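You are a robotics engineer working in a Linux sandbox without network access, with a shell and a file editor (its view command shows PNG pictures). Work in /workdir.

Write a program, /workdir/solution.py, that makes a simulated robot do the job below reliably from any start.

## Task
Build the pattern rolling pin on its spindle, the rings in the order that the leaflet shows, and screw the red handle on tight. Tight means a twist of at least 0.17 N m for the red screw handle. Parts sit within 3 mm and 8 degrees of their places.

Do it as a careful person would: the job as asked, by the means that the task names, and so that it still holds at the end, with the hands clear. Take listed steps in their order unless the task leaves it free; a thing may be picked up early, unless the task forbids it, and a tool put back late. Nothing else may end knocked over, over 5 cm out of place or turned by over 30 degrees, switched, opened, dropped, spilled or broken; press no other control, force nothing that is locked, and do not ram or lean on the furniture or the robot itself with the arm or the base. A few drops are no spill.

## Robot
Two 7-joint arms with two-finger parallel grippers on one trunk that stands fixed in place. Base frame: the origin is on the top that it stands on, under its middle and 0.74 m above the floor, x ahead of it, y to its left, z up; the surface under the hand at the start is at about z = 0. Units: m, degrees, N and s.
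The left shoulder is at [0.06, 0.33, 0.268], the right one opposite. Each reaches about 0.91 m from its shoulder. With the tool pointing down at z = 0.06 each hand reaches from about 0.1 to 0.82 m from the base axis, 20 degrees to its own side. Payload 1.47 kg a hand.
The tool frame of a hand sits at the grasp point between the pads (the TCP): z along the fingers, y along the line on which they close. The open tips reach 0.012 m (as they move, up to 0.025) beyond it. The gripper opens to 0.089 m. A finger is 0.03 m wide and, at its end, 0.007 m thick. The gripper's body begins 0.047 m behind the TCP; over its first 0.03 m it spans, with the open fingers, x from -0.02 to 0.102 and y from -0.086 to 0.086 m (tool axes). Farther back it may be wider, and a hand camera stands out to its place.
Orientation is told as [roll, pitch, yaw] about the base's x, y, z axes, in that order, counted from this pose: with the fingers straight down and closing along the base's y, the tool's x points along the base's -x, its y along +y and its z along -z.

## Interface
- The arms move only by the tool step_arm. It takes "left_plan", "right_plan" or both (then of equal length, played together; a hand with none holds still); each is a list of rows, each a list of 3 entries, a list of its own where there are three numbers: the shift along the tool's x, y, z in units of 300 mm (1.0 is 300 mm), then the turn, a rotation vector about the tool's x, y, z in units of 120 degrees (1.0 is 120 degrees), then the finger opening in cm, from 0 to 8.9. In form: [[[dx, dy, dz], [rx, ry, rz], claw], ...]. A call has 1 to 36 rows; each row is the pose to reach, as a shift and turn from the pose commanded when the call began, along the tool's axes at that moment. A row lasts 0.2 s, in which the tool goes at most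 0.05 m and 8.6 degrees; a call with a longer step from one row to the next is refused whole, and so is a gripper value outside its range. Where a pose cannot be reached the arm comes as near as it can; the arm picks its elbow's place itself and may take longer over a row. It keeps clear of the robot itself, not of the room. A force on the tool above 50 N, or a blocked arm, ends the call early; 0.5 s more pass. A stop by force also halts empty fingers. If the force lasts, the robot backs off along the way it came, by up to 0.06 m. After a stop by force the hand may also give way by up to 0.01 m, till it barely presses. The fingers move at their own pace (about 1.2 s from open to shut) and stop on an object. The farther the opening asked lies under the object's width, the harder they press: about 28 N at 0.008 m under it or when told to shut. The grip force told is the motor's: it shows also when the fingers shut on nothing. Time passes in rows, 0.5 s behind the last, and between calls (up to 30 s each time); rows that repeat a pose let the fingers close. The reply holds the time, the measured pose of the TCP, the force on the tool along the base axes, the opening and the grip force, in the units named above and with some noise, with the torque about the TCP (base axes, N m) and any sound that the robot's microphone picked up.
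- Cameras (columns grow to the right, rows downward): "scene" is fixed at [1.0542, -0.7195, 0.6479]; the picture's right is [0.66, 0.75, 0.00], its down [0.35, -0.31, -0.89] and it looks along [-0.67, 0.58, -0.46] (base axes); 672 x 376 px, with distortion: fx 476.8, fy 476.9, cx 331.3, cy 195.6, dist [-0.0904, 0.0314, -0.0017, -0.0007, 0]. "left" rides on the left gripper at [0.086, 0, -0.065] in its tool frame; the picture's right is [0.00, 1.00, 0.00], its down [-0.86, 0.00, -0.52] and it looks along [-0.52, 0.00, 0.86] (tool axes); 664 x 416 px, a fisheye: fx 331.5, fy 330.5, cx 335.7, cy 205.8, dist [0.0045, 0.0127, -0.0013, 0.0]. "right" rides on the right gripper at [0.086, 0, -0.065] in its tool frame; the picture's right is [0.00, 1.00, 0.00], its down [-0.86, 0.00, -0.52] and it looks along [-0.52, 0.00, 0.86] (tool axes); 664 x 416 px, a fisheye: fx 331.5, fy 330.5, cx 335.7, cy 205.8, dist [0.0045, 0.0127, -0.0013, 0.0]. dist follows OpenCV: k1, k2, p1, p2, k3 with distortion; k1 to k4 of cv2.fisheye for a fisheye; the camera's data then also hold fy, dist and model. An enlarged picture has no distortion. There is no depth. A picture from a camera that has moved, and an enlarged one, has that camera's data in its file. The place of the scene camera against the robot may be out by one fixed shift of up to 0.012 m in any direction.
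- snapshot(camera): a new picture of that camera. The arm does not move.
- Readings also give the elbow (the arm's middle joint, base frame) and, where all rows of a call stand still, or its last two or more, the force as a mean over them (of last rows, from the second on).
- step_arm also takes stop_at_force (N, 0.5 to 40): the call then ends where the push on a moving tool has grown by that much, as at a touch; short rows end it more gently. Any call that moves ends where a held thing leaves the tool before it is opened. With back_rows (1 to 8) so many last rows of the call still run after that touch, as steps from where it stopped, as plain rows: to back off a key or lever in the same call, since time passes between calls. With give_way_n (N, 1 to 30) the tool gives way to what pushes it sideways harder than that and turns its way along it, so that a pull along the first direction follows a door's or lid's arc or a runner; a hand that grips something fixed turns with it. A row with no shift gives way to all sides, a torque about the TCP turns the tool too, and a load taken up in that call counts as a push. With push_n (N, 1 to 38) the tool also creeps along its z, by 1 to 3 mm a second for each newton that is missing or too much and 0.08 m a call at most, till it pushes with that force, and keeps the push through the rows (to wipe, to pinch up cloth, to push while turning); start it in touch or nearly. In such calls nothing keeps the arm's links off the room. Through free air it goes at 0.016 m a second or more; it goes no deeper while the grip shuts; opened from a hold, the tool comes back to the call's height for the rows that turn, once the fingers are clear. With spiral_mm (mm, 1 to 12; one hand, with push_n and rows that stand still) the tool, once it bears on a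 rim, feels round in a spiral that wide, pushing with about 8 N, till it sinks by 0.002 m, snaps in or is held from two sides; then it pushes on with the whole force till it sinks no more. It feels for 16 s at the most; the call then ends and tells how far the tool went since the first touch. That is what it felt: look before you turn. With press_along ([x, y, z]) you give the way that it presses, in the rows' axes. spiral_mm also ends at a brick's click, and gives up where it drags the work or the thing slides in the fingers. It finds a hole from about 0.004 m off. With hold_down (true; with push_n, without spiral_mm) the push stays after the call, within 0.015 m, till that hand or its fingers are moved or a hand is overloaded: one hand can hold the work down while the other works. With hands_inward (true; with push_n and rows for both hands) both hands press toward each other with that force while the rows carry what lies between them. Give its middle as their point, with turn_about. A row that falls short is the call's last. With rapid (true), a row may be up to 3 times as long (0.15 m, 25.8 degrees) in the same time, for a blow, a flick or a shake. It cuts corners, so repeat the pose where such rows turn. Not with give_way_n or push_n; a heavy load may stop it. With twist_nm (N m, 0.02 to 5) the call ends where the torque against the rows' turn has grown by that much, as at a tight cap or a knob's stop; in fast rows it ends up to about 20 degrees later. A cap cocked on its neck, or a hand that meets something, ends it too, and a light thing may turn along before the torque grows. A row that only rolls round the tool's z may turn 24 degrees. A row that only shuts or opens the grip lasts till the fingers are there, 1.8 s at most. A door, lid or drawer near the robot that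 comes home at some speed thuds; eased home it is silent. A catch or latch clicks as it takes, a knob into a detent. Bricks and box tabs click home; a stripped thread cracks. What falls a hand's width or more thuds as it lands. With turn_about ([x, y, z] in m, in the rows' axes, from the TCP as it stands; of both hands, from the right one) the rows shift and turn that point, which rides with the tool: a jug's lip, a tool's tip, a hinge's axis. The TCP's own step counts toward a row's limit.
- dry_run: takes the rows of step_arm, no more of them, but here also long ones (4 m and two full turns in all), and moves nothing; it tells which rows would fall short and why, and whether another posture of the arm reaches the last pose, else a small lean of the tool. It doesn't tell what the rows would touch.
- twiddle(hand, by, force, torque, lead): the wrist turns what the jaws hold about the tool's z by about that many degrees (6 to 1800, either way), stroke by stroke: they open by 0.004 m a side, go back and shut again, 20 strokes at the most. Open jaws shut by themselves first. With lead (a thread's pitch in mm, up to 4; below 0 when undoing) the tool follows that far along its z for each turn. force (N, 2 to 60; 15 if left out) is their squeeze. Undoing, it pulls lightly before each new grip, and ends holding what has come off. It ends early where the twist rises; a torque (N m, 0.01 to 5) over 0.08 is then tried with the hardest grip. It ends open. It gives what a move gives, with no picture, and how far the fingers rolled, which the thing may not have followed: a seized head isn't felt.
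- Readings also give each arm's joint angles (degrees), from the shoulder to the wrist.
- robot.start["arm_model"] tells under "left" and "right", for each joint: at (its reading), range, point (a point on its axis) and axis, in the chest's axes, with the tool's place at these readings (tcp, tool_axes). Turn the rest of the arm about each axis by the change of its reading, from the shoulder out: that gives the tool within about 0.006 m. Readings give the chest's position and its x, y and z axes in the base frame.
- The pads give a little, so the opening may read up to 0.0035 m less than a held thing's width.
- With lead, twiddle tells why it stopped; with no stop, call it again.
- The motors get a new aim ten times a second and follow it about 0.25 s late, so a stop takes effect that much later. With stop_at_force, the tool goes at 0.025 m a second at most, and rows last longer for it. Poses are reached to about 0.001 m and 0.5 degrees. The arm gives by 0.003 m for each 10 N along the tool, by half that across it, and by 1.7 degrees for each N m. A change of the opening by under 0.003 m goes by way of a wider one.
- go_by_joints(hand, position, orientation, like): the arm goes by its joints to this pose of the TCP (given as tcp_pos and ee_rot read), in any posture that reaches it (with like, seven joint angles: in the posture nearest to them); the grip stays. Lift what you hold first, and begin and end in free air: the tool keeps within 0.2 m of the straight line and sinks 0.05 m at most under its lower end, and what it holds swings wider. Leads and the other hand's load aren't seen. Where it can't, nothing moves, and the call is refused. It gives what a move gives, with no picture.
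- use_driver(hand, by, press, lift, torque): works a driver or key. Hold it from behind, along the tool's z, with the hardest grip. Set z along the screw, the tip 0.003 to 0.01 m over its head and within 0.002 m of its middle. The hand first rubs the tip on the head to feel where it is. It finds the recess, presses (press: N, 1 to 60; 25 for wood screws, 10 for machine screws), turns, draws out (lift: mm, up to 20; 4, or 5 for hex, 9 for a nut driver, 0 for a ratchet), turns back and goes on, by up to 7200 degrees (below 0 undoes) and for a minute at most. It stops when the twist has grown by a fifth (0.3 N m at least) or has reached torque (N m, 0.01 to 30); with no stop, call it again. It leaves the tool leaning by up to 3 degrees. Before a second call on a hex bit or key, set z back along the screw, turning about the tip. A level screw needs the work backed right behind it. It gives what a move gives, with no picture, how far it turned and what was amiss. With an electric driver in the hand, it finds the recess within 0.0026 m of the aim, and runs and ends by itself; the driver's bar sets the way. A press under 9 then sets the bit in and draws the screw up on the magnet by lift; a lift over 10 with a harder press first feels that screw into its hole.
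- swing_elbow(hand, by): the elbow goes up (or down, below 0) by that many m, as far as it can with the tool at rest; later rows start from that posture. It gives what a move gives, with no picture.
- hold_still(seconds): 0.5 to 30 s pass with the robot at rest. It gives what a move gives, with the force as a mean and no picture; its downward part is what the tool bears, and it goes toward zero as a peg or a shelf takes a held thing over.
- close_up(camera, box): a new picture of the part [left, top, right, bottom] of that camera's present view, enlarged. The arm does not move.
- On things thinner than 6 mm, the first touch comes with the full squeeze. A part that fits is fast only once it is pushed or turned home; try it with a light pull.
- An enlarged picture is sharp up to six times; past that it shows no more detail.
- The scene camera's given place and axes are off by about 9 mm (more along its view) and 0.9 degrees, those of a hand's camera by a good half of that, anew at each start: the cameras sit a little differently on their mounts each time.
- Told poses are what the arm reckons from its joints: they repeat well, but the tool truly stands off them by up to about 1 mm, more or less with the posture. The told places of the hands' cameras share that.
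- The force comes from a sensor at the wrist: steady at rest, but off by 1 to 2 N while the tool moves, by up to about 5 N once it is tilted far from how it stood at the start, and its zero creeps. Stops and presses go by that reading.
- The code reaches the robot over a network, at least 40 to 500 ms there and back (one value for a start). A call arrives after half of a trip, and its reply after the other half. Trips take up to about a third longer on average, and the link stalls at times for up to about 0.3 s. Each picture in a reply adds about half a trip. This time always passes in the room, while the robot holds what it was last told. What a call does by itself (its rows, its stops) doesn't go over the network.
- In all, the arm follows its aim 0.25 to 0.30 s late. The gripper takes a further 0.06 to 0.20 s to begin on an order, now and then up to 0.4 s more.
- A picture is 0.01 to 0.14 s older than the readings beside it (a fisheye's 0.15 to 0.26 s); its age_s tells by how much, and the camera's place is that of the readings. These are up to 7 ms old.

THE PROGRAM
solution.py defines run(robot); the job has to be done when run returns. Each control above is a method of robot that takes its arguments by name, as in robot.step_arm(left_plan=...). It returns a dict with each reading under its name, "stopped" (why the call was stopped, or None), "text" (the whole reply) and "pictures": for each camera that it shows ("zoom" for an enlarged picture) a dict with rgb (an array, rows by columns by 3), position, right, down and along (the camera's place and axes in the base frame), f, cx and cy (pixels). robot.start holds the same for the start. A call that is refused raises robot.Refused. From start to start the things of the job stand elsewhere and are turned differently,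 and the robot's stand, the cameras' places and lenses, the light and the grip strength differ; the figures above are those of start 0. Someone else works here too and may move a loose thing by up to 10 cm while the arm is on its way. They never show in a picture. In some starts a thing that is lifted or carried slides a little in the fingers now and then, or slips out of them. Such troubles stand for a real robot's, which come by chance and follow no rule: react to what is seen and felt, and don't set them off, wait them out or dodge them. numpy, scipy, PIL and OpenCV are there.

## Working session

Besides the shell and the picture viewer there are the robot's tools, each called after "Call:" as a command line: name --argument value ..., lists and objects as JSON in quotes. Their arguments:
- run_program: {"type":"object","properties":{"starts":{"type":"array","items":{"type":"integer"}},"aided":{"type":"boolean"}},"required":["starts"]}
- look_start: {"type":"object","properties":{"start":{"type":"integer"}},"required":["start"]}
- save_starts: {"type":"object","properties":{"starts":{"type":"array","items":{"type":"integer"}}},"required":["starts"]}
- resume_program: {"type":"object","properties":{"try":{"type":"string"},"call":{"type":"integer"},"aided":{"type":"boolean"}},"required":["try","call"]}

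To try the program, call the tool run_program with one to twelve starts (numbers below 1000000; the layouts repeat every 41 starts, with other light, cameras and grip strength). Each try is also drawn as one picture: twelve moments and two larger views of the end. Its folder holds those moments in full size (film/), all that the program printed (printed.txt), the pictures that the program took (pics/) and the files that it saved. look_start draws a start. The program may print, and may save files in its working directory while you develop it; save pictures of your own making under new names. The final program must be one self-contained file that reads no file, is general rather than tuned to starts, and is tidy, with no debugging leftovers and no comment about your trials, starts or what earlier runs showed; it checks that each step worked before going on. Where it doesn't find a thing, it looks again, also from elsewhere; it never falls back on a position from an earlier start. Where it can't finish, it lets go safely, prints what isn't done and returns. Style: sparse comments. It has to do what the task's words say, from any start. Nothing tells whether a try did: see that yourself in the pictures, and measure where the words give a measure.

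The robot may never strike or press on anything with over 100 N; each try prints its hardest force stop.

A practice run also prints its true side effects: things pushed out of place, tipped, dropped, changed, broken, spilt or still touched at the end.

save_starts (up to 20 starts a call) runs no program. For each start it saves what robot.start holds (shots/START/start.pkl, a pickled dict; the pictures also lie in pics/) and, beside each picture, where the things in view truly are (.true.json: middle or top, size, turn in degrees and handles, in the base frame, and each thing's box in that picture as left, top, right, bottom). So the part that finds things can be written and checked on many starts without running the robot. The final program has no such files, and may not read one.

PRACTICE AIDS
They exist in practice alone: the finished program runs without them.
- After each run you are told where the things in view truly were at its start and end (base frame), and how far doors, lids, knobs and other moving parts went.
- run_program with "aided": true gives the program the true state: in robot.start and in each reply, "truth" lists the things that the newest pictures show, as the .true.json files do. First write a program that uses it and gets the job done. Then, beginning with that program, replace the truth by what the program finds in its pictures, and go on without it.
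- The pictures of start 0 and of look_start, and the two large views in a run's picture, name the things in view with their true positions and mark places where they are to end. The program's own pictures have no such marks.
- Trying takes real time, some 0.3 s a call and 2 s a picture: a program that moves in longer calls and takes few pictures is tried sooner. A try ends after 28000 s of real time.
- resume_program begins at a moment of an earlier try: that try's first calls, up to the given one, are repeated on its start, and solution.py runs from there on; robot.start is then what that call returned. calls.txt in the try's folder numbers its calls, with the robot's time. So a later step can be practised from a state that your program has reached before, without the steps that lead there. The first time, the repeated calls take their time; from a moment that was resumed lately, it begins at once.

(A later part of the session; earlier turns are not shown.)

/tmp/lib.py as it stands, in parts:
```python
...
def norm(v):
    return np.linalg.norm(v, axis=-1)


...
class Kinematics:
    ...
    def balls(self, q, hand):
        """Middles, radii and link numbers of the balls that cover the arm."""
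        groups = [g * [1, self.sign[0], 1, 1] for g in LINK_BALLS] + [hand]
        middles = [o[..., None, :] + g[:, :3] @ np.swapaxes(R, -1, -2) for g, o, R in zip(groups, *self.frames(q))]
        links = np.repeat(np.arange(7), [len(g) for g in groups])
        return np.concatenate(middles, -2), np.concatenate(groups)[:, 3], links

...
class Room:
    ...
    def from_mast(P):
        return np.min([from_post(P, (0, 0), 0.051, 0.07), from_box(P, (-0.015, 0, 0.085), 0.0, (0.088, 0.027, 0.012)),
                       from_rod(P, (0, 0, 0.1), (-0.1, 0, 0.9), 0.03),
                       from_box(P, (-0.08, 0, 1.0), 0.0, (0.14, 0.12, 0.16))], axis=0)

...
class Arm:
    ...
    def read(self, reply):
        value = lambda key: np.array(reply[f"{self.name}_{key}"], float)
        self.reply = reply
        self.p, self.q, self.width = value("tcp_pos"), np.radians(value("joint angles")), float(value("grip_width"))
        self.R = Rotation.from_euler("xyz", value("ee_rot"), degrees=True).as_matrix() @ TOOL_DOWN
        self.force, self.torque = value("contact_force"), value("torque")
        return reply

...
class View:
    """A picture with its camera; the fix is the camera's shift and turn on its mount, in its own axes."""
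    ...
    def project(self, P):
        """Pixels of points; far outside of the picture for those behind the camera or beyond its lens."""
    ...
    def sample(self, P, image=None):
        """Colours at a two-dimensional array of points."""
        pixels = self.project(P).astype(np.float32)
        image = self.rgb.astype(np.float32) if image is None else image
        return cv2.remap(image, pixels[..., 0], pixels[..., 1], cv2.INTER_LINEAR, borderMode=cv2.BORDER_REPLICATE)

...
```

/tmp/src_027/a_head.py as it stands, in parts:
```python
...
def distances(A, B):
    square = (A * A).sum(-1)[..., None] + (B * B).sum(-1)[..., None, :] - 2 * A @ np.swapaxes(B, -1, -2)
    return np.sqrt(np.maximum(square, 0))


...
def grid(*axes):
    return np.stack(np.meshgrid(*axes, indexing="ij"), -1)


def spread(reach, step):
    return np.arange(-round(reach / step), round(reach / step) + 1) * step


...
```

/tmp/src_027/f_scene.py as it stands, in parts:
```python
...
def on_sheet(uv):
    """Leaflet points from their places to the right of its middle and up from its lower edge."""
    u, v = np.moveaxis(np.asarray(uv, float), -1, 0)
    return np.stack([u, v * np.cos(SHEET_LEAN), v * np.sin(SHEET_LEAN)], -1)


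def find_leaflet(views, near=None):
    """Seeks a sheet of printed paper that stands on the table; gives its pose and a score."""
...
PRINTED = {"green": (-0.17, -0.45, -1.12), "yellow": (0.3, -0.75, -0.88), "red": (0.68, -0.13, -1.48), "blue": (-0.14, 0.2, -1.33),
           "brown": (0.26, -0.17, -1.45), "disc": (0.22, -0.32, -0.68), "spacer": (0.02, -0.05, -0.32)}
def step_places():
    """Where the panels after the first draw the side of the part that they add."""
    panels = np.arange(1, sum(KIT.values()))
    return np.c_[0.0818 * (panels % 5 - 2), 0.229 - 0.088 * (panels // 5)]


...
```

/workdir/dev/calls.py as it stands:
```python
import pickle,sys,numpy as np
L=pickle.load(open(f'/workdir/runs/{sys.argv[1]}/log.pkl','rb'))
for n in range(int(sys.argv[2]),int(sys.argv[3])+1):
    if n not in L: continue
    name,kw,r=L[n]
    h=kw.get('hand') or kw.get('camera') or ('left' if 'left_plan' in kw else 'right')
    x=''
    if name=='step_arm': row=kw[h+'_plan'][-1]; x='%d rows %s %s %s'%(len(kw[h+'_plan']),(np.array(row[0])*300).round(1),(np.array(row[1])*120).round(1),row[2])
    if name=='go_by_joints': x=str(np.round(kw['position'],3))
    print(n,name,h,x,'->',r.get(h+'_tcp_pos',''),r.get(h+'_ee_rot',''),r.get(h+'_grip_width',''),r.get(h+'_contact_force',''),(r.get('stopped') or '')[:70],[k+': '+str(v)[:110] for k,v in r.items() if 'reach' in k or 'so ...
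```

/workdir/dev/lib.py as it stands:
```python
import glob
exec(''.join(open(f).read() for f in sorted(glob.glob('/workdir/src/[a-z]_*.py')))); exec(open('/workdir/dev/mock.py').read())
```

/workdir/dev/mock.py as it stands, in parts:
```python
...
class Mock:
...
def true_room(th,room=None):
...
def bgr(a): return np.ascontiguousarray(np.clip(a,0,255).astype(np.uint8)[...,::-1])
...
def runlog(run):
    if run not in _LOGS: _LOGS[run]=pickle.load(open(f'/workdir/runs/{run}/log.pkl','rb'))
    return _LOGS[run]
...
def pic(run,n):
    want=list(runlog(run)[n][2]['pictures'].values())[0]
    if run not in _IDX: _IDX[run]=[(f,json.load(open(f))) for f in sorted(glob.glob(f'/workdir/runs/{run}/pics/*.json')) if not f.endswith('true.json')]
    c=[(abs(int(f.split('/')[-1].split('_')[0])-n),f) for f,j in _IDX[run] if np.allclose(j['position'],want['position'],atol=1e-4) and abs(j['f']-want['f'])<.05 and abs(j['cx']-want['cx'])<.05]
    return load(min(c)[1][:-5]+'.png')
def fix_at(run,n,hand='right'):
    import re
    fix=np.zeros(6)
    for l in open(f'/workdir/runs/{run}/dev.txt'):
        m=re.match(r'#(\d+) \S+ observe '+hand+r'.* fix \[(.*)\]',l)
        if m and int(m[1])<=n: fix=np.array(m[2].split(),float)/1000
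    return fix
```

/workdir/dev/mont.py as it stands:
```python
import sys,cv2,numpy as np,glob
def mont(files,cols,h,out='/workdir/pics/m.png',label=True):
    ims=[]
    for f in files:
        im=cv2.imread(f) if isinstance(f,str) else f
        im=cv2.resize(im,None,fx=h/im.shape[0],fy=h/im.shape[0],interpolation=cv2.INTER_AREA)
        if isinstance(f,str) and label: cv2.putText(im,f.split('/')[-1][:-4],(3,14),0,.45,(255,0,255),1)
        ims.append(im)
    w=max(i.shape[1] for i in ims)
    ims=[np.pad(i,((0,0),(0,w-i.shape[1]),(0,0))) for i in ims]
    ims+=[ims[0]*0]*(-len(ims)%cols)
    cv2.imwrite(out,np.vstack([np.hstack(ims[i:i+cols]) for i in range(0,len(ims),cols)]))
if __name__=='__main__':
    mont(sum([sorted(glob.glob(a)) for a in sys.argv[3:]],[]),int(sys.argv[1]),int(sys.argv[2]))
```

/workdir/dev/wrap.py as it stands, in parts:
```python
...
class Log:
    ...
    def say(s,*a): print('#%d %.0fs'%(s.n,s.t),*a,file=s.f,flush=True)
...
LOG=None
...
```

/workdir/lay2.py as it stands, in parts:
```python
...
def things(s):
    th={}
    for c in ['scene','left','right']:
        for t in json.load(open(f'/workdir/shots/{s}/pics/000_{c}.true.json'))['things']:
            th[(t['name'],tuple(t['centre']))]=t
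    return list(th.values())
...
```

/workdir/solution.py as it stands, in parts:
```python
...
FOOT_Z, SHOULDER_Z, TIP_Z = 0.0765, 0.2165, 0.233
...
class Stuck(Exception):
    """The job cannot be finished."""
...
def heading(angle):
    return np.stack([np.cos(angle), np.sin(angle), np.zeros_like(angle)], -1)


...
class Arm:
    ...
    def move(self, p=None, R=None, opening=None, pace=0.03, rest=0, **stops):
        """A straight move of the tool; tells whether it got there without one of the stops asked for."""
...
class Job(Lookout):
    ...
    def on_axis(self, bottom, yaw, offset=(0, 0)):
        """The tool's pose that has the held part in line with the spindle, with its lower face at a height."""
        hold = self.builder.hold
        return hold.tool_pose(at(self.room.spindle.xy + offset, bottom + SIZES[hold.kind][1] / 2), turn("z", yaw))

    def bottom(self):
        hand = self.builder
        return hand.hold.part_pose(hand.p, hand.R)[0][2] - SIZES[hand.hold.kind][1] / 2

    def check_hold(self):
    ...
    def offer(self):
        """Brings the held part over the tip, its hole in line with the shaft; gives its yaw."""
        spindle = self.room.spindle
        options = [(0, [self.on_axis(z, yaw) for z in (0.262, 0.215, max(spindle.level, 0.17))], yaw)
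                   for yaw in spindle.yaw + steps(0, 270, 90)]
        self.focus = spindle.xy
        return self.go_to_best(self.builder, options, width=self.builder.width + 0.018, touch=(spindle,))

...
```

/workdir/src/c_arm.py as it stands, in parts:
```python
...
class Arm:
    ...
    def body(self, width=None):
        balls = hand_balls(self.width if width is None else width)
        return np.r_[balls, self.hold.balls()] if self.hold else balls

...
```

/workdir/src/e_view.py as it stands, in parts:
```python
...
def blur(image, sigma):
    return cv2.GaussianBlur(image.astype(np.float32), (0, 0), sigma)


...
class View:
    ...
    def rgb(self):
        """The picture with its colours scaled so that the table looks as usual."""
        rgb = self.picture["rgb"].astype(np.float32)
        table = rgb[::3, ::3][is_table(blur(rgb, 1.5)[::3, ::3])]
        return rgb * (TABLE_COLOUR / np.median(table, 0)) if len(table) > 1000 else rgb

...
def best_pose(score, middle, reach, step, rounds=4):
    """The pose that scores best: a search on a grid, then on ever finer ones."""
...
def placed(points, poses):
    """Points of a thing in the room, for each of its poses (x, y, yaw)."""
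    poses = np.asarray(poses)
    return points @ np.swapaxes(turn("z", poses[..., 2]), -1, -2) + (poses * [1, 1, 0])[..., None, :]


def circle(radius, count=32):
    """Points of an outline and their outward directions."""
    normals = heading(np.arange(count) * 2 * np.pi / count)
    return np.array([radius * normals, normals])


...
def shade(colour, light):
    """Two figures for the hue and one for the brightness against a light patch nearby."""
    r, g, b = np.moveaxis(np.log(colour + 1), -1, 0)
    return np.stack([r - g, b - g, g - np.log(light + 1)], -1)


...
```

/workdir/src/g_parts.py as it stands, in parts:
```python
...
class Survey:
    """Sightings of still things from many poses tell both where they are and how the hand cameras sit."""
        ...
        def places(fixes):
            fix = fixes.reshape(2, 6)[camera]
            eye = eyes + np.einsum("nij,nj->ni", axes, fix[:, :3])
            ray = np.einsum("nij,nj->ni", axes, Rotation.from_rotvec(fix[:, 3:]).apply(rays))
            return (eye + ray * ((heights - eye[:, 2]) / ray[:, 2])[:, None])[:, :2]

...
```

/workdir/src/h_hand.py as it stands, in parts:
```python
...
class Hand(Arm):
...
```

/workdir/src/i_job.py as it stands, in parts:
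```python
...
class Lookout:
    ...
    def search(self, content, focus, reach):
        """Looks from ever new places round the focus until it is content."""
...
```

```bash
cd /workdir && tail -42 runs/035_start244083/calls.txt | awk '{printf "%s:%s ", $1,$4}'; echo; sed -n 100,200p runs/036_start71981/dev.txt | grep -v REFUSED | cut -c1-120 | head -24; python3 dev/calls.py 036_start71981 355 372 | cut -c1-130; python3 - <<'E'
exec(open('dev/lib.py').read())
L=runlog('036_start71981'); st=Mock(26).start
room=Room(); S=Survey(); rb=Mock(26)
l,r=[Hand(rb,n,room,S) for n in('left','right')]; l.other,r.other=r,l
for n in (360,362,363,364,365,366,367,368,369,370):
    rep=L[n][2]
    if 'left_tcp_pos' not in rep: continue
    l.read(rep); r.read(rep)
    A,ra,la=r.kin.balls(r.q,r.body()); B,rb_,lb=l.kin.balls(l.q,l.body())
    D=distances(A,B)-ra[:,None]-rb_; i,k=np.unravel_index(D.argmin(),D.shape)
    print(n,np.degrees(r.q).round(),np.degrees(l.q).round(),'gap %.3f'%D.min(),la[i],lb[k],A[i].round(2),'mast %.3f'%(room.from_mast(A)-ra).min())
E
```

```text
308:go_by_joints 309:go_by_joints 310:go_by_joints 311:go_by_joints 312:go_by_joints 313:go_by_joints 314:go_by_joints 315:go_by_joints 316:go_by_joints 317:go_by_joints 318:go_by_joints 319:go_by_joints 320:go_by_joints 321:go_by_joints 322:go_by_joints 323:go_by_joints 324:go_by_joints 325:step_arm 326:step_arm 327:snapshot 328:step_arm 329:step_arm 330:step_arm 331:step_arm 332:step_arm 333:step_arm 334:step_arm 335:step_arm 336:step_arm 337:step_arm 338:step_arm 339:step_arm 340:step_arm 341:step_arm 342:step_arm 343:step_arm 344:step_arm 345:step_arm 346:step_arm 347:step_arm 348:step_arm 349:step_arm 
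#340 531s observe right [0.12 0.08 0.11] seen 0 known 2 worst 0.0  fix [ 2.6  3.5 -5.8  3.6  4.1  8.2]
#341 531s observe right [0.12 0.08 0.11] seen 0 known 1 worst 0.0  fix [ 2.6  3.5 -5.8  3.6  4.1  8.2]
#341 531s grasp TROUBLE it is no longer where it was
#349 538s observe right [0.18 0.1  0.46] seen 1 known 1 worst 0.0  fix [ 2.6  3.5 -5.8  3.6  4.1  8.2]
#355 546s observe right [ 0.18 -0.1   0.46] seen 1 known 1 worst 0.0  fix [ 2.6  3.5 -5.8  3.6  4.1  8.2]
#357 553s park left [ -61.  -25.   46.  100.    0.  120. -103.]
#361 558s observe right [0.34 0.1  0.46] seen 1 known 1 worst 0.0  fix [ 2.6  3.5 -5.8  3.6  4.1  8.2]
#371 581s park left [-115.  -27.  -46.   70.   -2.  120. -100.]
#375 591s park right [ 38. -24. -45.  70.   1. 120.  -3.]
#393 613s observe left [0.26 0.3  0.46] seen 0 known 1 worst 0.0  fix [0. 0. 0. 0. 0. 0.]
#395 618s park right [ 18. -24. -45.  70.   1. 120.  -4.]
#403 627s observe left [ 0.34 -0.2   0.46] seen 0 known 1 worst 0.0  fix [0. 0. 0. 0. 0. 0.]
#407 635s observe left [0.58 0.1  0.46] seen 1 known 1 worst 0.0  fix [ 1.1  0.   0.  -0.   1.3  0.5]
#409 641s park left [ 20.  -5.  -0.  70.   0. 120. -69.]
#414 646s observe right [0.18 0.1  0.46] seen 2 known 2 worst 0.0  fix [ 2.6  3.5 -5.8  3.6  4.1  8.2]
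#418 655s park left [-56. -23.  44.  70.  -2. 120. -67.]
#423 657s observe right [0.18 0.1  0.46] seen 2 known 2 worst 0.0  fix [ 2.6  3.5 -5.8  3.6  4.1  8.2]
#423 657s GRASP right disc [0.1143 0.0878] cost 0.8 [300.   0.] 0.0 [ 28.   1.  54. 137.  -2.  43. -36.]
#426 665s    like off [ 29.  -0. -29.  -0.   1.   0.  -1.]
#429 667s observe right [0.11 0.09 0.11] seen 0 known 2 worst 0.0  fix [ 2.6  3.5 -5.8  3.6  4.1  8.2]
#430 667s observe right [0.11 0.09 0.11] seen 0 known 1 worst 0.0  fix [ 2.6  3.5 -5.8  3.6  4.1  8.2]
#430 667s grasp TROUBLE it is no longer where it was
#437 673s observe right [0.18 0.1  0.46] seen 1 known 1 worst 0.0  fix [ 2.6  3.5 -5.8  3.6  4.1  8.2]
#441 684s park left [ 18.  -5.   1.  70.   0. 120. -67.]
355 close_up right  ->      
356 go_by_joints left [0.328 0.365 0.424] -> [0.3272, 0.365, 0.4238] [24.9, -12.3, 95.8] 0.0888 [-0.8, -0.2, -0.3]  
357 step_arm left 1 rows [0. 0. 0.] [0. 0. 0.] 8.9 -> [0.3273, 0.3648, 0.4241] [24.8, -12.4, 95.8] 0.0888 [-0.8, -0.4, -0.4]  
358 go_by_joints right [0.34 0.1  0.46] -> [0.341, 0.1006, 0.4604] [-0.1, 14.2, -120.1] 0.06 [0.0, 0.6, -0.3]  
359 step_arm right 1 rows [0. 0. 0.] [0. 0. 0.] 6.0 -> [0.341, 0.1005, 0.4604] [0.0, 14.2, -120.0] 0.06 [-0.2, 0.4, -0.3]  
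360 snapshot right  ->      
361 close_up right  ->      
362 go_by_joints right [0.288 0.169 0.473] -> [0.2884, 0.1688, 0.4729] [2.7, 14.4, -111.7] 0.06 [0.1, 0.8, -0.5]  
363 go_by_joints right [0.313 0.078 0.708] -> [0.3126, 0.078, 0.7081] [21.7, 37.1, -113.4] 0.06 [1.0, 0.5, -0.6]  
364 go_by_joints right [0.266 0.155 0.653] -> [0.2656, 0.1563, 0.652] [18.3, 31.2, -106.4] 0.06 [0.6, 0.9, -0.6]  
365 go_by_joints left [0.27  0.37  0.559] -> [0.2699, 0.3699, 0.5599] [5.5, 1.3, 107.3] 0.0888 [-1.0, -0.2, -0.4]  
366 go_by_joints left [0.178 0.391 0.61 ] -> [0.1778, 0.3903, 0.6097] [-12.3, -4.2, 133.0] 0.0888 [-0.8, -0.4, -0.6]  
367 go_by_joints left [0.057 0.378 0.641] -> [0.0578, 0.3782, 0.6405] [-29.6, 2.4, 157.3] 0.0888 [-0.8, 0.1, -0.5]  
368 go_by_joints left [0.019 0.361 0.573] -> [0.0191, 0.3609, 0.5725] [-1.5, -8.9, -162.0] 0.0888 [-1.0, 0.0, -0.4]  
369 go_by_joints left [-0.072  0.326  0.537] -> [-0.0724, 0.3255, 0.5371] [15.4, 6.1, -145.3] 0.0888 [-0.9, -0.2, -0.5]  
370 go_by_joints left [-0.246  0.324  0.587] -> [-0.2463, 0.3237, 0.5867] [-11.7, 15.4, -121.1] 0.0888 [-0.8, 0.0, -0.4]  
371 step_arm left 1 rows [0. 0. 0.] [0. 0. 0.] 8.9 -> [-0.2462, 0.3237, 0.5867] [-11.9, 15.3, -121.2] 0.0888 [-0.8, 0.1, -0.4]  
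372 go_by_joints right [0.229 0.203 0.606] -> [0.2296, 0.2036, 0.6054] [14.2, 26.4, -102.3] 0.06 [0.6, 0.2, -0.8]  
362 [ 80.   8. -16.  71.   0.  87.  -3.] [ -61.  -25.   45.  100.    0.  120. -103.] gap 0.042 6 3 [0.22 0.15 0.62] mast 0.156
363 [ 82.   5. -13.  42. -22.  96.  -0.] [ -61.  -25.   46.  100.    0.  120. -103.] gap 0.114 6 3 [0.29 0.11 0.7 ] mast 0.048
364 [ 83.  13. -10.  40. -16.  96.  -1.] [ -61.  -25.   46.  100.    0.  120. -103.] gap 0.022 6 3 [0.21 0.17 0.66] mast 0.040
365 [ 83.  13. -10.  40. -16.  97.  -1.] [ -63.  -30.   23.   80.   14.  133. -107.] gap 0.069 6 3 [0.19 0.16 0.68] mast 0.040
366 [ 83.  13. -10.  40. -16.  97.  -1.] [-64. -43.   9.  81.   7. 129. -99.] gap 0.095 6 6 [0.25 0.2  0.76] mast 0.040
367 [ 83.  13. -10.  40. -16.  97.  -1.] [-65. -56.  -3.  81.  -1. 126. -90.] gap 0.129 6 6 [0.2  0.16 0.68] mast 0.041
368 [ 83.  13. -10.  40. -16.  97.  -1.] [-87. -49.   1.  87. -13. 143. -79.] gap 0.078 6 3 [0.2  0.16 0.68] mast 0.041
369 [ 83.  13. -10.  40. -16.  97.  -1.] [-95. -45. -24.  88. -13. 148. -86.] gap 0.120 6 3 [0.2  0.16 0.68] mast 0.041
370 [ 83.  13. -10.  40. -16.  97.  -1.] [-115.  -27.  -46.   70.   -2.  121. -100.] gap 0.096 6 3 [0.2  0.16 0.68] mast 0.041
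```

```bash
cd /workdir && ls runs/035_start621097/pics/*.png | sed 's/.*\///' | tr '\n' ' ' | cut -c1-900; echo; sed -n 36,75p runs/035_start621097/calls.txt | awk '{printf "%s:%s:%s ", $1,$2,$4}'; echo; grep -n "green\|spindle" runs/036_start621097/dev.txt | cut -c1-150
```

```text
000_left.png 000_right.png 000_scene.png 010_right.png 011_zoom.png 012_zoom.png 013_zoom.png 014_zoom.png 015_zoom.png 016_zoom.png 017_zoom.png 018_zoom.png 019_zoom.png 020_zoom.png 024_right.png 025_zoom.png 026_zoom.png 031_right.png 032_zoom.png 033_zoom.png 039_right.png 040_zoom.png 045_zoom.png 046_zoom.png 053_right.png 063_zoom.png 103_zoom.png 106_zoom.png 110_zoom.png 117_right.png 126_zoom.png 163_zoom.png 166_zoom.png 171_zoom.png 176_right.png 185_zoom.png 220_zoom.png 223_zoom.png 226_zoom.png 232_right.png 236_right.png 245_zoom.png 250_zoom.png 255_right.png 263_zoom.png 269_zoom.png 274_right.png 283_zoom.png 289_zoom.png 294_right.png 303_zoom.png 308_zoom.png 313_right.png 322_zoom.png 327_zoom.png 333_right.png 341_zoom.png 347_zoom.png 352_right.png 361_zoom.png 367_zoom.png 373_right.png 383_zoom.png 388_zoom.png 394_right.png 404_zoom.png 409_zoom.png 413_right.

36:40.1:go_by_joints 37:41.0:step_arm 38:41.1:close_up 39:41.4:close_up 40:45.3:go_by_joints 41:46.7:go_by_joints 42:48.1:go_by_joints 43:49.0:step_arm 44:50.2:step_arm 45:50.3:snapshot 46:51.5:step_arm 47:54.5:step_arm 48:56.2:step_arm 49:57.4:step_arm 50:59.0:go_by_joints 51:60.4:go_by_joints 52:61.2:step_arm 53:61.3:close_up 54:64.8:step_arm 55:67.6:step_arm 56:68.4:step_arm 57:70.1:step_arm 58:71.1:step_arm 59:72.7:step_arm 60:73.7:step_arm 61:75.4:step_arm 62:76.8:step_arm 63:78.5:step_arm 64:79.9:step_arm 65:81.6:step_arm 66:83.5:step_arm 67:85.2:step_arm 68:87.2:step_arm 69:88.9:step_arm 70:91.3:step_arm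 71:92.9:step_arm 72:95.6:step_arm 73:97.2:step_arm 74:98.4:step_arm 75:100.4:go_by_joints 
8:#35 35s spindle [ 0.4006 -0.0694] -0.4 right (array([0.0042, 1.    , 0.    ]), np.float64(0.4740862312710604))
9:#39 41s order ['green', 'spacer', 'yellow', 'spacer', 'red', 'spacer', 'blue', 'spacer', 'brown', 'disc', 'handle']
10:#39 41s GRASP right green [ 0.2716 -0.0497] cost 0.4 [213.   0.] 0.0 [ 39.  -8.  14. 152.   3.  35.  18.]
12:#53 62s hold green moved [-0.2  1.2  0.5] [ 0.   0.  -0.9] 
14:#58 73s stack green ('0.0767', '')
```

```bash
cd /workdir && P=runs/035_start621097/pics; python3 dev/mont.py 4 250 $P/053_right.png $P/063_zoom.png $P/117_right.png $P/126_zoom.png $P/176_right.png $P/185_zoom.png $P/236_right.png $P/245_zoom.png
```

```text
(no output)
```

View /workdir/pics/m.png

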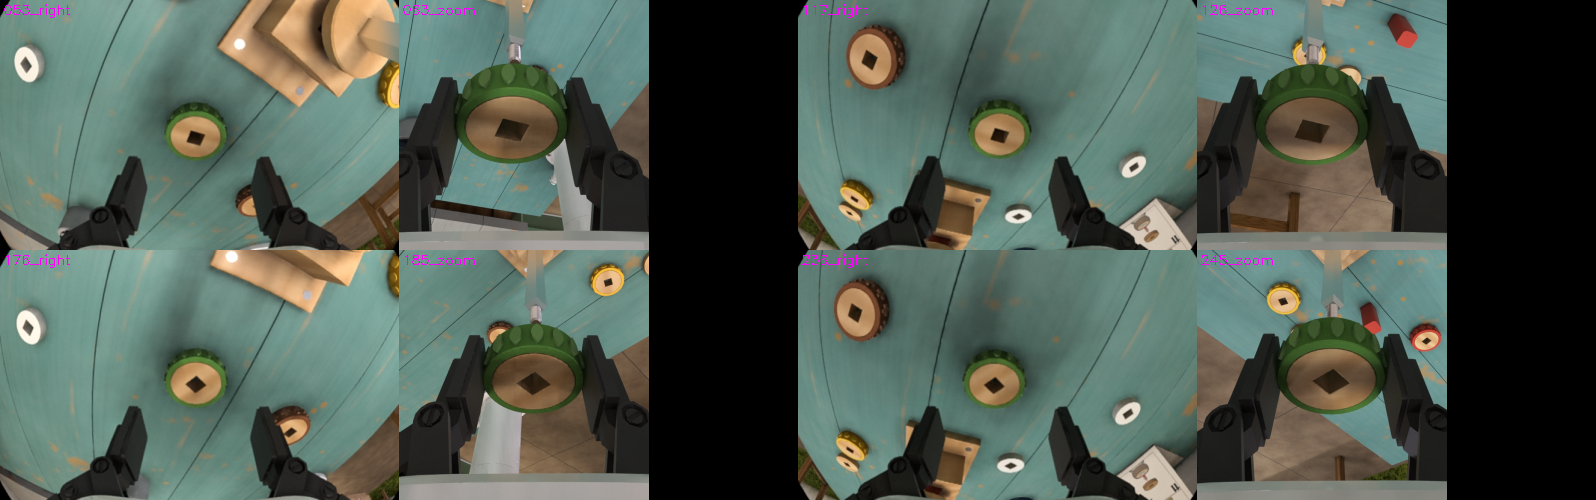

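```bash
cd /workdir && cat > /tmp/exp.py <<'E'

def _thread(self):
    hand, spindle = self.builder, self.room.spindle
    yaw = self.offer(); self.check_hold()
    deep=0.200
    def F():
        r=LOG.log[LOG.n][2]; return np.array(r[hand.name+'_contact_force']).round(1)
    for mode in ('plain6','plain12','give'):
        for e,ang,tw in ((0,0,0),(1.2,0,0),(1.2,180,0),(1.8,0,0),(1.8,90,0),(1.8,180,0),(1.8,270,0),(2.2,45,0),(2.2,225,0),(0,0,8),(0,0,15),(1.5,45,8)):
            off=(heading(spindle.yaw+np.radians(ang))*e/1000)[:2]; y=yaw+np.radians(tw)
            hand.move(*self.on_axis(SHOULDER_Z+.006,yaw),pace=.008,stop_at_force=6)
            hand.move(*self.on_axis(SHOULDER_Z+.006,y,off),pace=.008,stop_at_force=6)
            kw={'plain6':dict(stop_at_force=6),'plain12':dict(stop_at_force=12),'give':dict(stop_at_force=12,give_way_n=1.5)}[mode]
            try: ok=hand.move(*self.on_axis(deep,y,off),pace=.008 if mode=='plain6' else .003,**kw)
            except Trouble as t: ok=str(t)
            p,_=self.on_axis(self.bottom(),y)
            LOG.say('EXP',mode,e,ang,tw,'->',ok,'bottom %.4f'%self.bottom(),'off',((hand.p-p)[:2]*1000).round(1),'F',F())
        hand.move(*self.on_axis(SHOULDER_Z+.006,yaw),pace=.008)
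        hand.move(*self.on_axis(TIP_Z+.03,yaw),pace=.008); self.check_hold()
    raise Stuck('experiment over')
Job.thread=_thread
E
cat src/[a-z]_*.py dev/wrap.py /tmp/exp.py > solution.py
```

```text
(no output)
```

Call:
run_program --starts '[621097]'

```text
start 621097: the program ran to its end; ended at 2901 s after 1917 calls; force stops 0; side effects: none; picture: runs/037_start621097/film.png
truly, at the start (base frame, m): green leaf ring middle [0.268, -0.052, 0.009], turned -77.0 degrees; white spacer middle [0.245, 0.128, 0.005], turned -29.0 degrees; yellow dot ring middle [0.439, -0.209, 0.009], turned -111.0 degrees; white spacer middle [0.373, 0.025, 0.005], turned -117.0 degrees; red diamond ring middle [0.666, -0.067, 0.009], turned 12.0 degrees; white spacer middle [0.383, 0.135, 0.005], turned 22.0 degrees; blue stripe ring middle [0.512, 0.1, 0.009], turned -92.0 degrees; white spacer middle [0.608, 0.132, 0.005], turned -33.0 degrees; brown cross ring middle [0.22, -0.171, 0.009], turned -107.0 degrees; wooden end disc middle [0.52, -0.24, 0.005], turned 103.0 degrees; red screw handle middle [0.552, -0.114, 0.028], turned -3.0 degrees; square spindle middle [0.4, -0.07, 0.123], turned 0.0 degrees; pin leaflet middle [0.516, 0.317, 0.133], turned -9.0 degrees
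truly, at the end (base frame, m): green leaf ring middle [0.248, -0.051, 0.009], turned 9.0 degrees; white spacer middle [0.245, 0.128, 0.005], turned -29.0 degrees; yellow dot ring middle [0.439, -0.209, 0.009], turned -111.0 degrees; white spacer middle [0.373, 0.025, 0.005], turned -117.0 degrees; red diamond ring middle [0.666, -0.067, 0.009], turned 12.0 degrees; white spacer middle [0.383, 0.135, 0.005], turned 22.0 degrees; blue stripe ring middle [0.512, 0.1, 0.009], turned -92.0 degrees; white spacer middle [0.608, 0.132, 0.005], turned -33.0 degrees; brown cross ring middle [0.22, -0.171, 0.009], turned -107.0 degrees; wooden end disc middle [0.52, -0.24, 0.005], turned 103.0 degrees; red screw handle middle [0.552, -0.114, 0.028], turned -3.0 degrees; pin leaflet middle [0.516, 0.317, 0.133], turned -9.0 degrees
The leaflet's order: green, spacer, yellow, spacer, red, spacer, blue, spacer, brown, disc, handle
The green part: the right arm falls short.
The green part: the right arm falls short.
The green part: the right arm falls short.
The green part: the right arm falls short.
The green part: the right arm falls short.
The green part: the right arm falls short.
The green part: the right arm falls short.
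The green part: the right arm falls short.
The green part: the right arm falls short.
The green part: the right arm falls short.
The green part: the right arm falls short.
The green part: the right arm falls short.
The green part: the right arm falls short.
The green part: the right arm falls short.
Not done: the green part could not be fitted. Not fitted: green, yellow, red, blue, brown, spacer, spacer, spacer, spacer, disc, handle.
```

```bash
cd /workdir && grep "EXP" runs/037_start621097/dev.txt | cut -d' ' -f4- | head -40; grep -m1 -n "TROUBLE\|GRASP right green \[ 0.24" runs/037_start621097/dev.txt; grep "EXP" runs/037_start621097/dev.txt | wc -l
```

```text
plain6 0 0 0 -> True bottom 0.2000 off [-0.7 -0.1] F [ 0.   0.2 -0.2]
plain6 1.2 0 0 -> True bottom 0.2000 off [1.1 0.1] F [ 0.   0.2 -0.1]
plain6 1.2 180 0 -> True bottom 0.2001 off [-1.2  0.2] F [ 0.2  0.2 -0.2]
plain6 1.8 0 0 -> True bottom 0.1997 off [ 1.8 -0.2] F [ 0.1  0.1 -0.2]
plain6 1.8 90 0 -> False bottom 0.2155 off [0.5 1.4] F [ 0.3  0.2 -0.4]
plain6 1.8 180 0 -> True bottom 0.1992 off [-1.5 -0.2] F [ 0.6 -0.2 -0.3]
plain6 1.8 270 0 -> True bottom 0.1997 off [ 0.1 -1.7] F [ 0.3 -0.1 -0.3]
plain6 2.2 45 0 -> False bottom 0.2151 off [2.1 1.1] F [0.2 0.2 0.3]
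plain6 2.2 225 0 -> True bottom 0.1999 off [-1.1 -2.1] F [ 0.3  0.3 -0.1]
plain6 0 0 8 -> False bottom 0.2103 off [ 0.3 -0.2] F [ 0.2 -0.7  0.2]
plain6 0 0 15 -> False bottom 0.2116 off [ 0.8 -0.2] F [ 0.5 -0.2  0.4]
plain6 1.5 45 8 -> False bottom 0.2083 off [0.9 0.3] F [-0.2 -1.  -2.5]
plain12 0 0 0 -> True bottom 0.2015 off [ 0.4 -0.2] F [ 0.3  0.1 -0.3]
plain12 1.2 0 0 -> True bottom 0.2013 off [ 1.6 -0.4] F [ 0.1  0.  -0.2]
plain12 1.2 180 0 -> True bottom 0.2016 off [-1.1 -0. ] F [ 0.3  0.3 -0.2]
plain12 1.8 0 0 -> False bottom 0.2136 off [2.6 0.4] F [ 0.6  0.4 -0.1]
plain12 1.8 90 0 -> False bottom 0.2144 off [1.4 2.2] F [0.1 0.2 0.9]
plain12 1.8 180 0 -> True bottom 0.2002 off [-0.9  0.1] F [0.5 0.2 0. ]
plain12 1.8 270 0 -> True bottom 0.2000 off [ 0.4 -1.9] F [0.4 0.2 0. ]
plain12 2.2 45 0 -> True bottom 0.2003 off [2.  1.1] F [-0.1  0.1 -0.1]
plain12 2.2 225 0 -> True bottom 0.2000 off [-0.8 -1.6] F [ 0.2  0.2 -0.2]
plain12 0 0 8 -> False bottom 0.2097 off [ 1.7 -0. ] F [0.1 0.1 1.2]
plain12 0 0 15 -> False bottom 0.2109 off [ 1.6 -0.2] F [-0.4 -0.6  1.1]
plain12 1.5 45 8 -> False bottom 0.2143 off [2.7 1. ] F [-0.1  0.1  0.7]
give 0 0 0 -> True bottom 0.2005 off [ 0.8 -0.2] F [ 0.3  0.2 -0.1]
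give 1.2 0 0 -> False bottom 0.2146 off [3.8 1.1] F [0.1 0.  0.6]
give 1.2 180 0 -> False bottom 0.2145 off [3.6 2.6] F [-0.2  0.1  0.7]
plain6 0 0 0 -> True bottom 0.1998 off [0.6 0. ] F [ 0.  -0.1  0. ]
plain6 1.2 0 0 -> True bottom 0.1995 off [ 1.3 -0.2] F [ 0.3  0.  -0.3]
plain6 1.2 180 0 -> True bottom 0.1997 off [-1.1  0.4] F [ 0.3  0.  -0.6]
plain6 1.8 0 0 -> True bottom 0.2000 off [1.6 0. ] F [ 0.4  0.  -0.2]
plain6 1.8 90 0 -> True bottom 0.1997 off [0.1 1.8] F [ 0.   0.1 -0.1]
plain6 1.8 180 0 -> False bottom 0.2164 off [-1.4  0.2] F [0.1 0.  0.1]
plain6 1.8 270 0 -> True bottom 0.1994 off [ 0.1 -2.3] F [ 0.3  0.2 -0.4]
plain6 2.2 45 0 -> True bottom 0.1993 off [1.4 0.9] F [-0.1 -0.2 -0.5]
plain6 2.2 225 0 -> True bottom 0.1996 off [-1.5 -1.6] F [ 0.1  0.  -0.2]
plain6 0 0 8 -> False bottom 0.2116 off [0.1 0.3] F [ 0.2 -0.1  0.6]
plain6 0 0 15 -> False bottom 0.2126 off [0.4 0.3] F [0.4 0.1 0.7]
plain6 1.5 45 8 -> False bottom 0.2111 off [1.6 1.1] F [-0.2 -0.9  1.2]
plain12 0 0 0 -> True bottom 0.1997 off [ 0.2 -0.3] F [ 0.2 -0.1 -0.1]
451
```

```bash
cd /workdir && cat > /tmp/a.py <<'E'
exec(open('dev/lib.py').read())
import re
rows=[]
for f in sorted(glob.glob('runs/03[0-36]*/dev.txt')):
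    run=f.split('/')[1]; n=int(run.split('start')[1]); txt=open(f).read()
    est=np.array(re.search(r'bearings \[(.*?)\]',txt)[1].split(),float)
    try: true=true_room(things(n%41)).leaflet
    except Exception: continue
    k=int(re.search(r'#(\d+) \S+ order',txt)[1]); L=runlog(run)
    hand=L[k][1]['camera']
    if hand=='scene': print(run,'scene read'); k-=1; hand=L[k][1]['camera']
    view=View(pic(run,k),fix_at(run,k,hand))
    a,sc=find_leaflet([view],est)
    band = step_places()[:, None] + grid(spread(0.012, 0.002), spread(0.002, 0.002)).reshape(-1, 2)
    dark = blur(view.rgb[..., 2], 1.5)
    b=best_pose(lambda poses:-view.sample(placed(on_sheet(band).reshape(-1,3),poses),dark).mean(-1),a,(0.018, 0.018, 0.06), (0.003, 0.003, 0.015), 2)[0]
    ends=lambda p: placed(np.array([[-.21,0,0],[.21,0,0]]),p)
    if true is None:
        print(run,'sc %.2f'%sc,'moved by',(norm(ends(est)-ends(a)).max()*1000).round(),'a-b',(norm(ends(b)-ends(a)).max()*1000).round()); continue
    e=[(norm(ends(p)-ends(true)).max()*1000).round() for p in (est,a,b)]; rows.append(e)
    if max(e)>12: print(run,'sc %.2f'%sc,e)
print(np.mean(rows,0),np.max(rows,0))
E
python3 /tmp/a.py
```

```text
030_start101 sc 1.36 moved by 33.0 a-b 3.0
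030_start205 sc 1.45 [np.float64(20.0), np.float64(5.0), np.float64(11.0)]
030_start420 scene read
030_start420 sc 1.15 [np.float64(5.0), np.float64(5.0), np.float64(13.0)]
030_start527 sc 1.35 moved by 20.0 a-b 5.0
030_start633 scene read
030_start633 sc 1.18 [np.float64(13.0), np.float64(7.0), np.float64(10.0)]
031_start1055 scene read
031_start1055 sc 0.42 [np.float64(4.0), np.float64(20.0), np.float64(25.0)]
031_start1186 sc 1.10 [np.float64(19.0), np.float64(8.0), np.float64(11.0)]
031_start1197 sc 1.40 [np.float64(41.0), np.float64(7.0), np.float64(9.0)]
031_start1258 scene read
031_start1306 sc 1.47 moved by 24.0 a-b 2.0
031_start1316 scene read
031_start1316 sc 1.32 moved by 10.0 a-b 15.0
031_start1368 scene read
031_start1368 sc 1.21 moved by 20.0 a-b 10.0
031_start1425 sc 1.24 [np.float64(10.0), np.float64(3.0), np.float64(15.0)]
031_start1509 scene read
031_start1509 sc 1.16 moved by 4.0 a-b 21.0
031_start1520 scene read
031_start1611 sc 1.28 moved by 12.0 a-b 11.0
032_start2070 sc 1.48 [np.float64(20.0), np.float64(7.0), np.float64(9.0)]
032_start2166 scene read
032_start2174 sc 1.19 moved by 20.0 a-b 12.0
032_start2216 scene read
032_start2216 sc 1.18 [np.float64(15.0), np.float64(11.0), np.float64(14.0)]
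032_start2260 sc 1.35 [np.float64(27.0), np.float64(4.0), np.float64(6.0)]
032_start2302 scene read
032_start2302 sc 1.04 moved by 11.0 a-b 36.0
032_start2344 sc 1.41 moved by 64.0 a-b 5.0
032_start2432 sc 1.25 moved by 35.0 a-b 5.0
032_start2476 scene read
032_start2476 sc 1.39 moved by 6.0 a-b 1.0
032_start2522 scene read
032_start2522 sc 1.14 moved by 23.0 a-b 23.0
033_start4111 sc 1.35 moved by 21.0 a-b 8.0
033_start4155 scene read
033_start4155 sc 0.35 moved by 60.0 a-b 39.0
033_start4199 scene read
033_start4199 sc 0.45 [np.float64(5.0), np.float64(62.0), np.float64(81.0)]
033_start4245 scene read
033_start4245 sc 1.16 moved by 15.0 a-b 17.0
033_start4287 scene read
033_start4329 scene read
033_start4414 sc 1.29 [np.float64(9.0), np.float64(10.0), np.float64(18.0)]
033_start4457 sc 1.10 [np.float64(19.0), np.float64(4.0), np.float64(8.0)]
033_start4501 scene read
033_start4501 sc 1.31 [np.float64(18.0), np.float64(6.0), np.float64(8.0)]
033_start4546 sc 1.34 [np.float64(22.0), np.float64(4.0), np.float64(10.0)]
036_start244083 scene read
036_start244083 sc 0.42 [np.float64(11.0), np.float64(17.0), np.float64(31.0)]
036_start621097 sc 1.28 [np.float64(19.0), np.float64(4.0), np.float64(11.0)]
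036_start71981 sc 1.29 [np.float64(55.0), np.float64(4.0), np.float64(10.0)]
[14.1379  9.3448 13.5862] [55. 62. 81.]
```

```bash
cd /workdir && cat > /tmp/a.py <<'E'
exec(open('dev/lib.py').read())
import re
ims=[]
def diag(view, leaflet):
    def colours(places, poses, image=None):
        values = view.sample(placed(on_sheet(places).reshape(-1, 3), poses), image)
        return values.reshape(*np.shape(poses)[:-1], *places.shape[:-1], -1)
    band = step_places()[:, None] + grid(spread(0.012, 0.002), spread(0.002, 0.002)).reshape(-1, 2)
    pose,sc = find_leaflet([view], leaflet)
    dark = blur(view.rgb[..., 2], 1.5)
    pose = best_pose(lambda poses: -colours(band, poses, dark).mean((1, 2, 3)), pose, (0.018, 0.018, 0.06), (0.003, 0.003, 0.015), 2)[0]
    paper = np.median(colours(step_places()[:, None] + grid([-0.029, 0.029], spread(0.008, 0.004)).reshape(-1, 2), pose), 1)
    shades = shade(np.median(colours(band, pose), 1) / (paper+1e-6) * 255, 255)
    kinds = list(PRINTED)
    misfit = norm((shades[:, None] - np.array(list(PRINTED.values()))) * [1, 1, 0.6])
    im=bgr(view.rgb)
    for p in view.project(placed(on_sheet(step_places()),pose)): cv2.circle(im,tuple(int(v) for v in p),6,(255,0,255),2)
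    return 'sc %.2f paper %.0f %s worst %.2f'%(sc,paper.min(),''.join(kinds[i][0] for i in misfit.argmin(1)),misfit.min(1).max()),im
for f in sorted(glob.glob('runs/03[0-36]*/dev.txt')):
    run=f.split('/')[1]; n=int(run.split('start')[1]); txt=open(f).read()
    est=np.array(re.search(r'bearings \[(.*?)\]',txt)[1].split(),float)
    k=int(re.search(r'#(\d+) \S+ order',txt)[1]); L=runlog(run); k0=int(re.search(r'#(\d+) \S+ spindle',txt)[1])
    cs=[i for i in range(k0+1,k+1) if L[i][0]=='close_up']
    if len(cs)>1:
        hand=L[cs[0]][1]['camera']; d,im=diag(View(pic(run,cs[0]),fix_at(run,k,hand)),est); ims.append(im)
        print(run,len(cs),d,'| scene',diag(View(pic(run,cs[1])),est)[0])
mont(ims[:12],4,240)
E
python3 /tmp/a.py
```

```text
030_start420 2 sc 1.15 paper 200 gsdsrsbsdd worst 0.29 | scene sc 1.70 paper 230 gsysrsbsbd worst 0.14
030_start633 2 sc 1.18 paper 188 dsdsrsbsdd worst 0.32 | scene sc 1.18 paper 204 gsysrsbsbd worst 0.09
031_start1055 2 sc 0.42 paper 0 bbbbbbbbdb worst 2.48 | scene sc 1.27 paper 246 gsysrsbsbd worst 0.16
031_start1100 3 sc 1.22 paper 222 gsdsrsbsbd worst 0.18 | scene sc 0.57 paper 183 gsssssssss worst 0.23
031_start1258 2 sc 1.20 paper 188 dsdsrsbsbd worst 0.26 | scene sc 1.38 paper 198 gsysrsbsbd worst 0.16
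031_start1316 2 sc 1.32 paper 193 dsdsrsbsbd worst 0.25 | scene sc 1.30 paper 203 gsdsrsbsbd worst 0.23
031_start1368 2 sc 1.21 paper 196 gsdsrsbsdd worst 0.21 | scene sc 1.68 paper 203 gsysrsbsbd worst 0.17
031_start1509 2 sc 1.16 paper 194 gsdsrsbsdd worst 0.31 | scene sc 1.29 paper 211 gsysrsbsbd worst 0.11
031_start1520 2 sc 1.26 paper 200 gsdsrsbsbd worst 0.24 | scene sc 1.24 paper 210 gsysrsbsbd worst 0.21
032_start2166 2 sc 1.16 paper 208 gsdsrsbsbd worst 0.30 | scene sc 1.05 paper 187 gsysrsbsbd worst 0.09
032_start2216 2 sc 1.18 paper 188 gsdsrsbsdd worst 0.27 | scene sc 1.28 paper 203 gsysrsbsbd worst 0.17
032_start2260 3 sc 1.23 paper 180 gsdsrsbsdd worst 0.29 | scene sc 1.15 paper 197 dsysdsbsbd worst 0.16
032_start2302 2 sc 1.04 paper 199 gsdsrsbsdd worst 0.31 | scene sc 1.40 paper 203 gsysrsbsbd worst 0.12
032_start2476 2 sc 1.39 paper 179 gsdsrsbsbd worst 0.18 | scene sc 1.31 paper 194 gsysrsbsbd worst 0.14
032_start2522 2 sc 1.14 paper 202 gsdsrsbsdd worst 0.30 | scene sc 1.39 paper 216 gsysrsbsbd worst 0.20
033_start4155 2 sc 0.35 paper 0 bbbsbbbbsb worst 2.48 | scene sc 1.38 paper 208 gsysrsbsbd worst 0.19
033_start4199 2 sc 0.45 paper 0 bbssbbbbsb worst 2.48 | scene sc 1.14 paper 193 gsysrsbsbd worst 0.17
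033_start4245 2 sc 1.16 paper 194 gsdsrsbsbd worst 0.21 | scene sc 1.40 paper 209 gsysrsbsbd worst 0.15
033_start4287 2 sc 1.09 paper 101 gsdsbsbsbd worst 2.48 | scene sc 1.54 paper 204 gsysrsbsbd worst 0.21
033_start4329 2 sc 1.08 paper 106 gsysrsbsbd worst 0.44 | scene sc 1.06 paper 190 gsysrsbsbd worst 0.16
033_start4501 2 sc 1.31 paper 192 gsdsrsbsbd worst 0.19 | scene sc 1.21 paper 206 gsysrsbsbd worst 0.21
036_start244083 2 sc 0.42 paper 0 bbbbbbbbdb worst 2.48 | scene sc 1.11 paper 201 gsysrsbsbd worst 0.20
```

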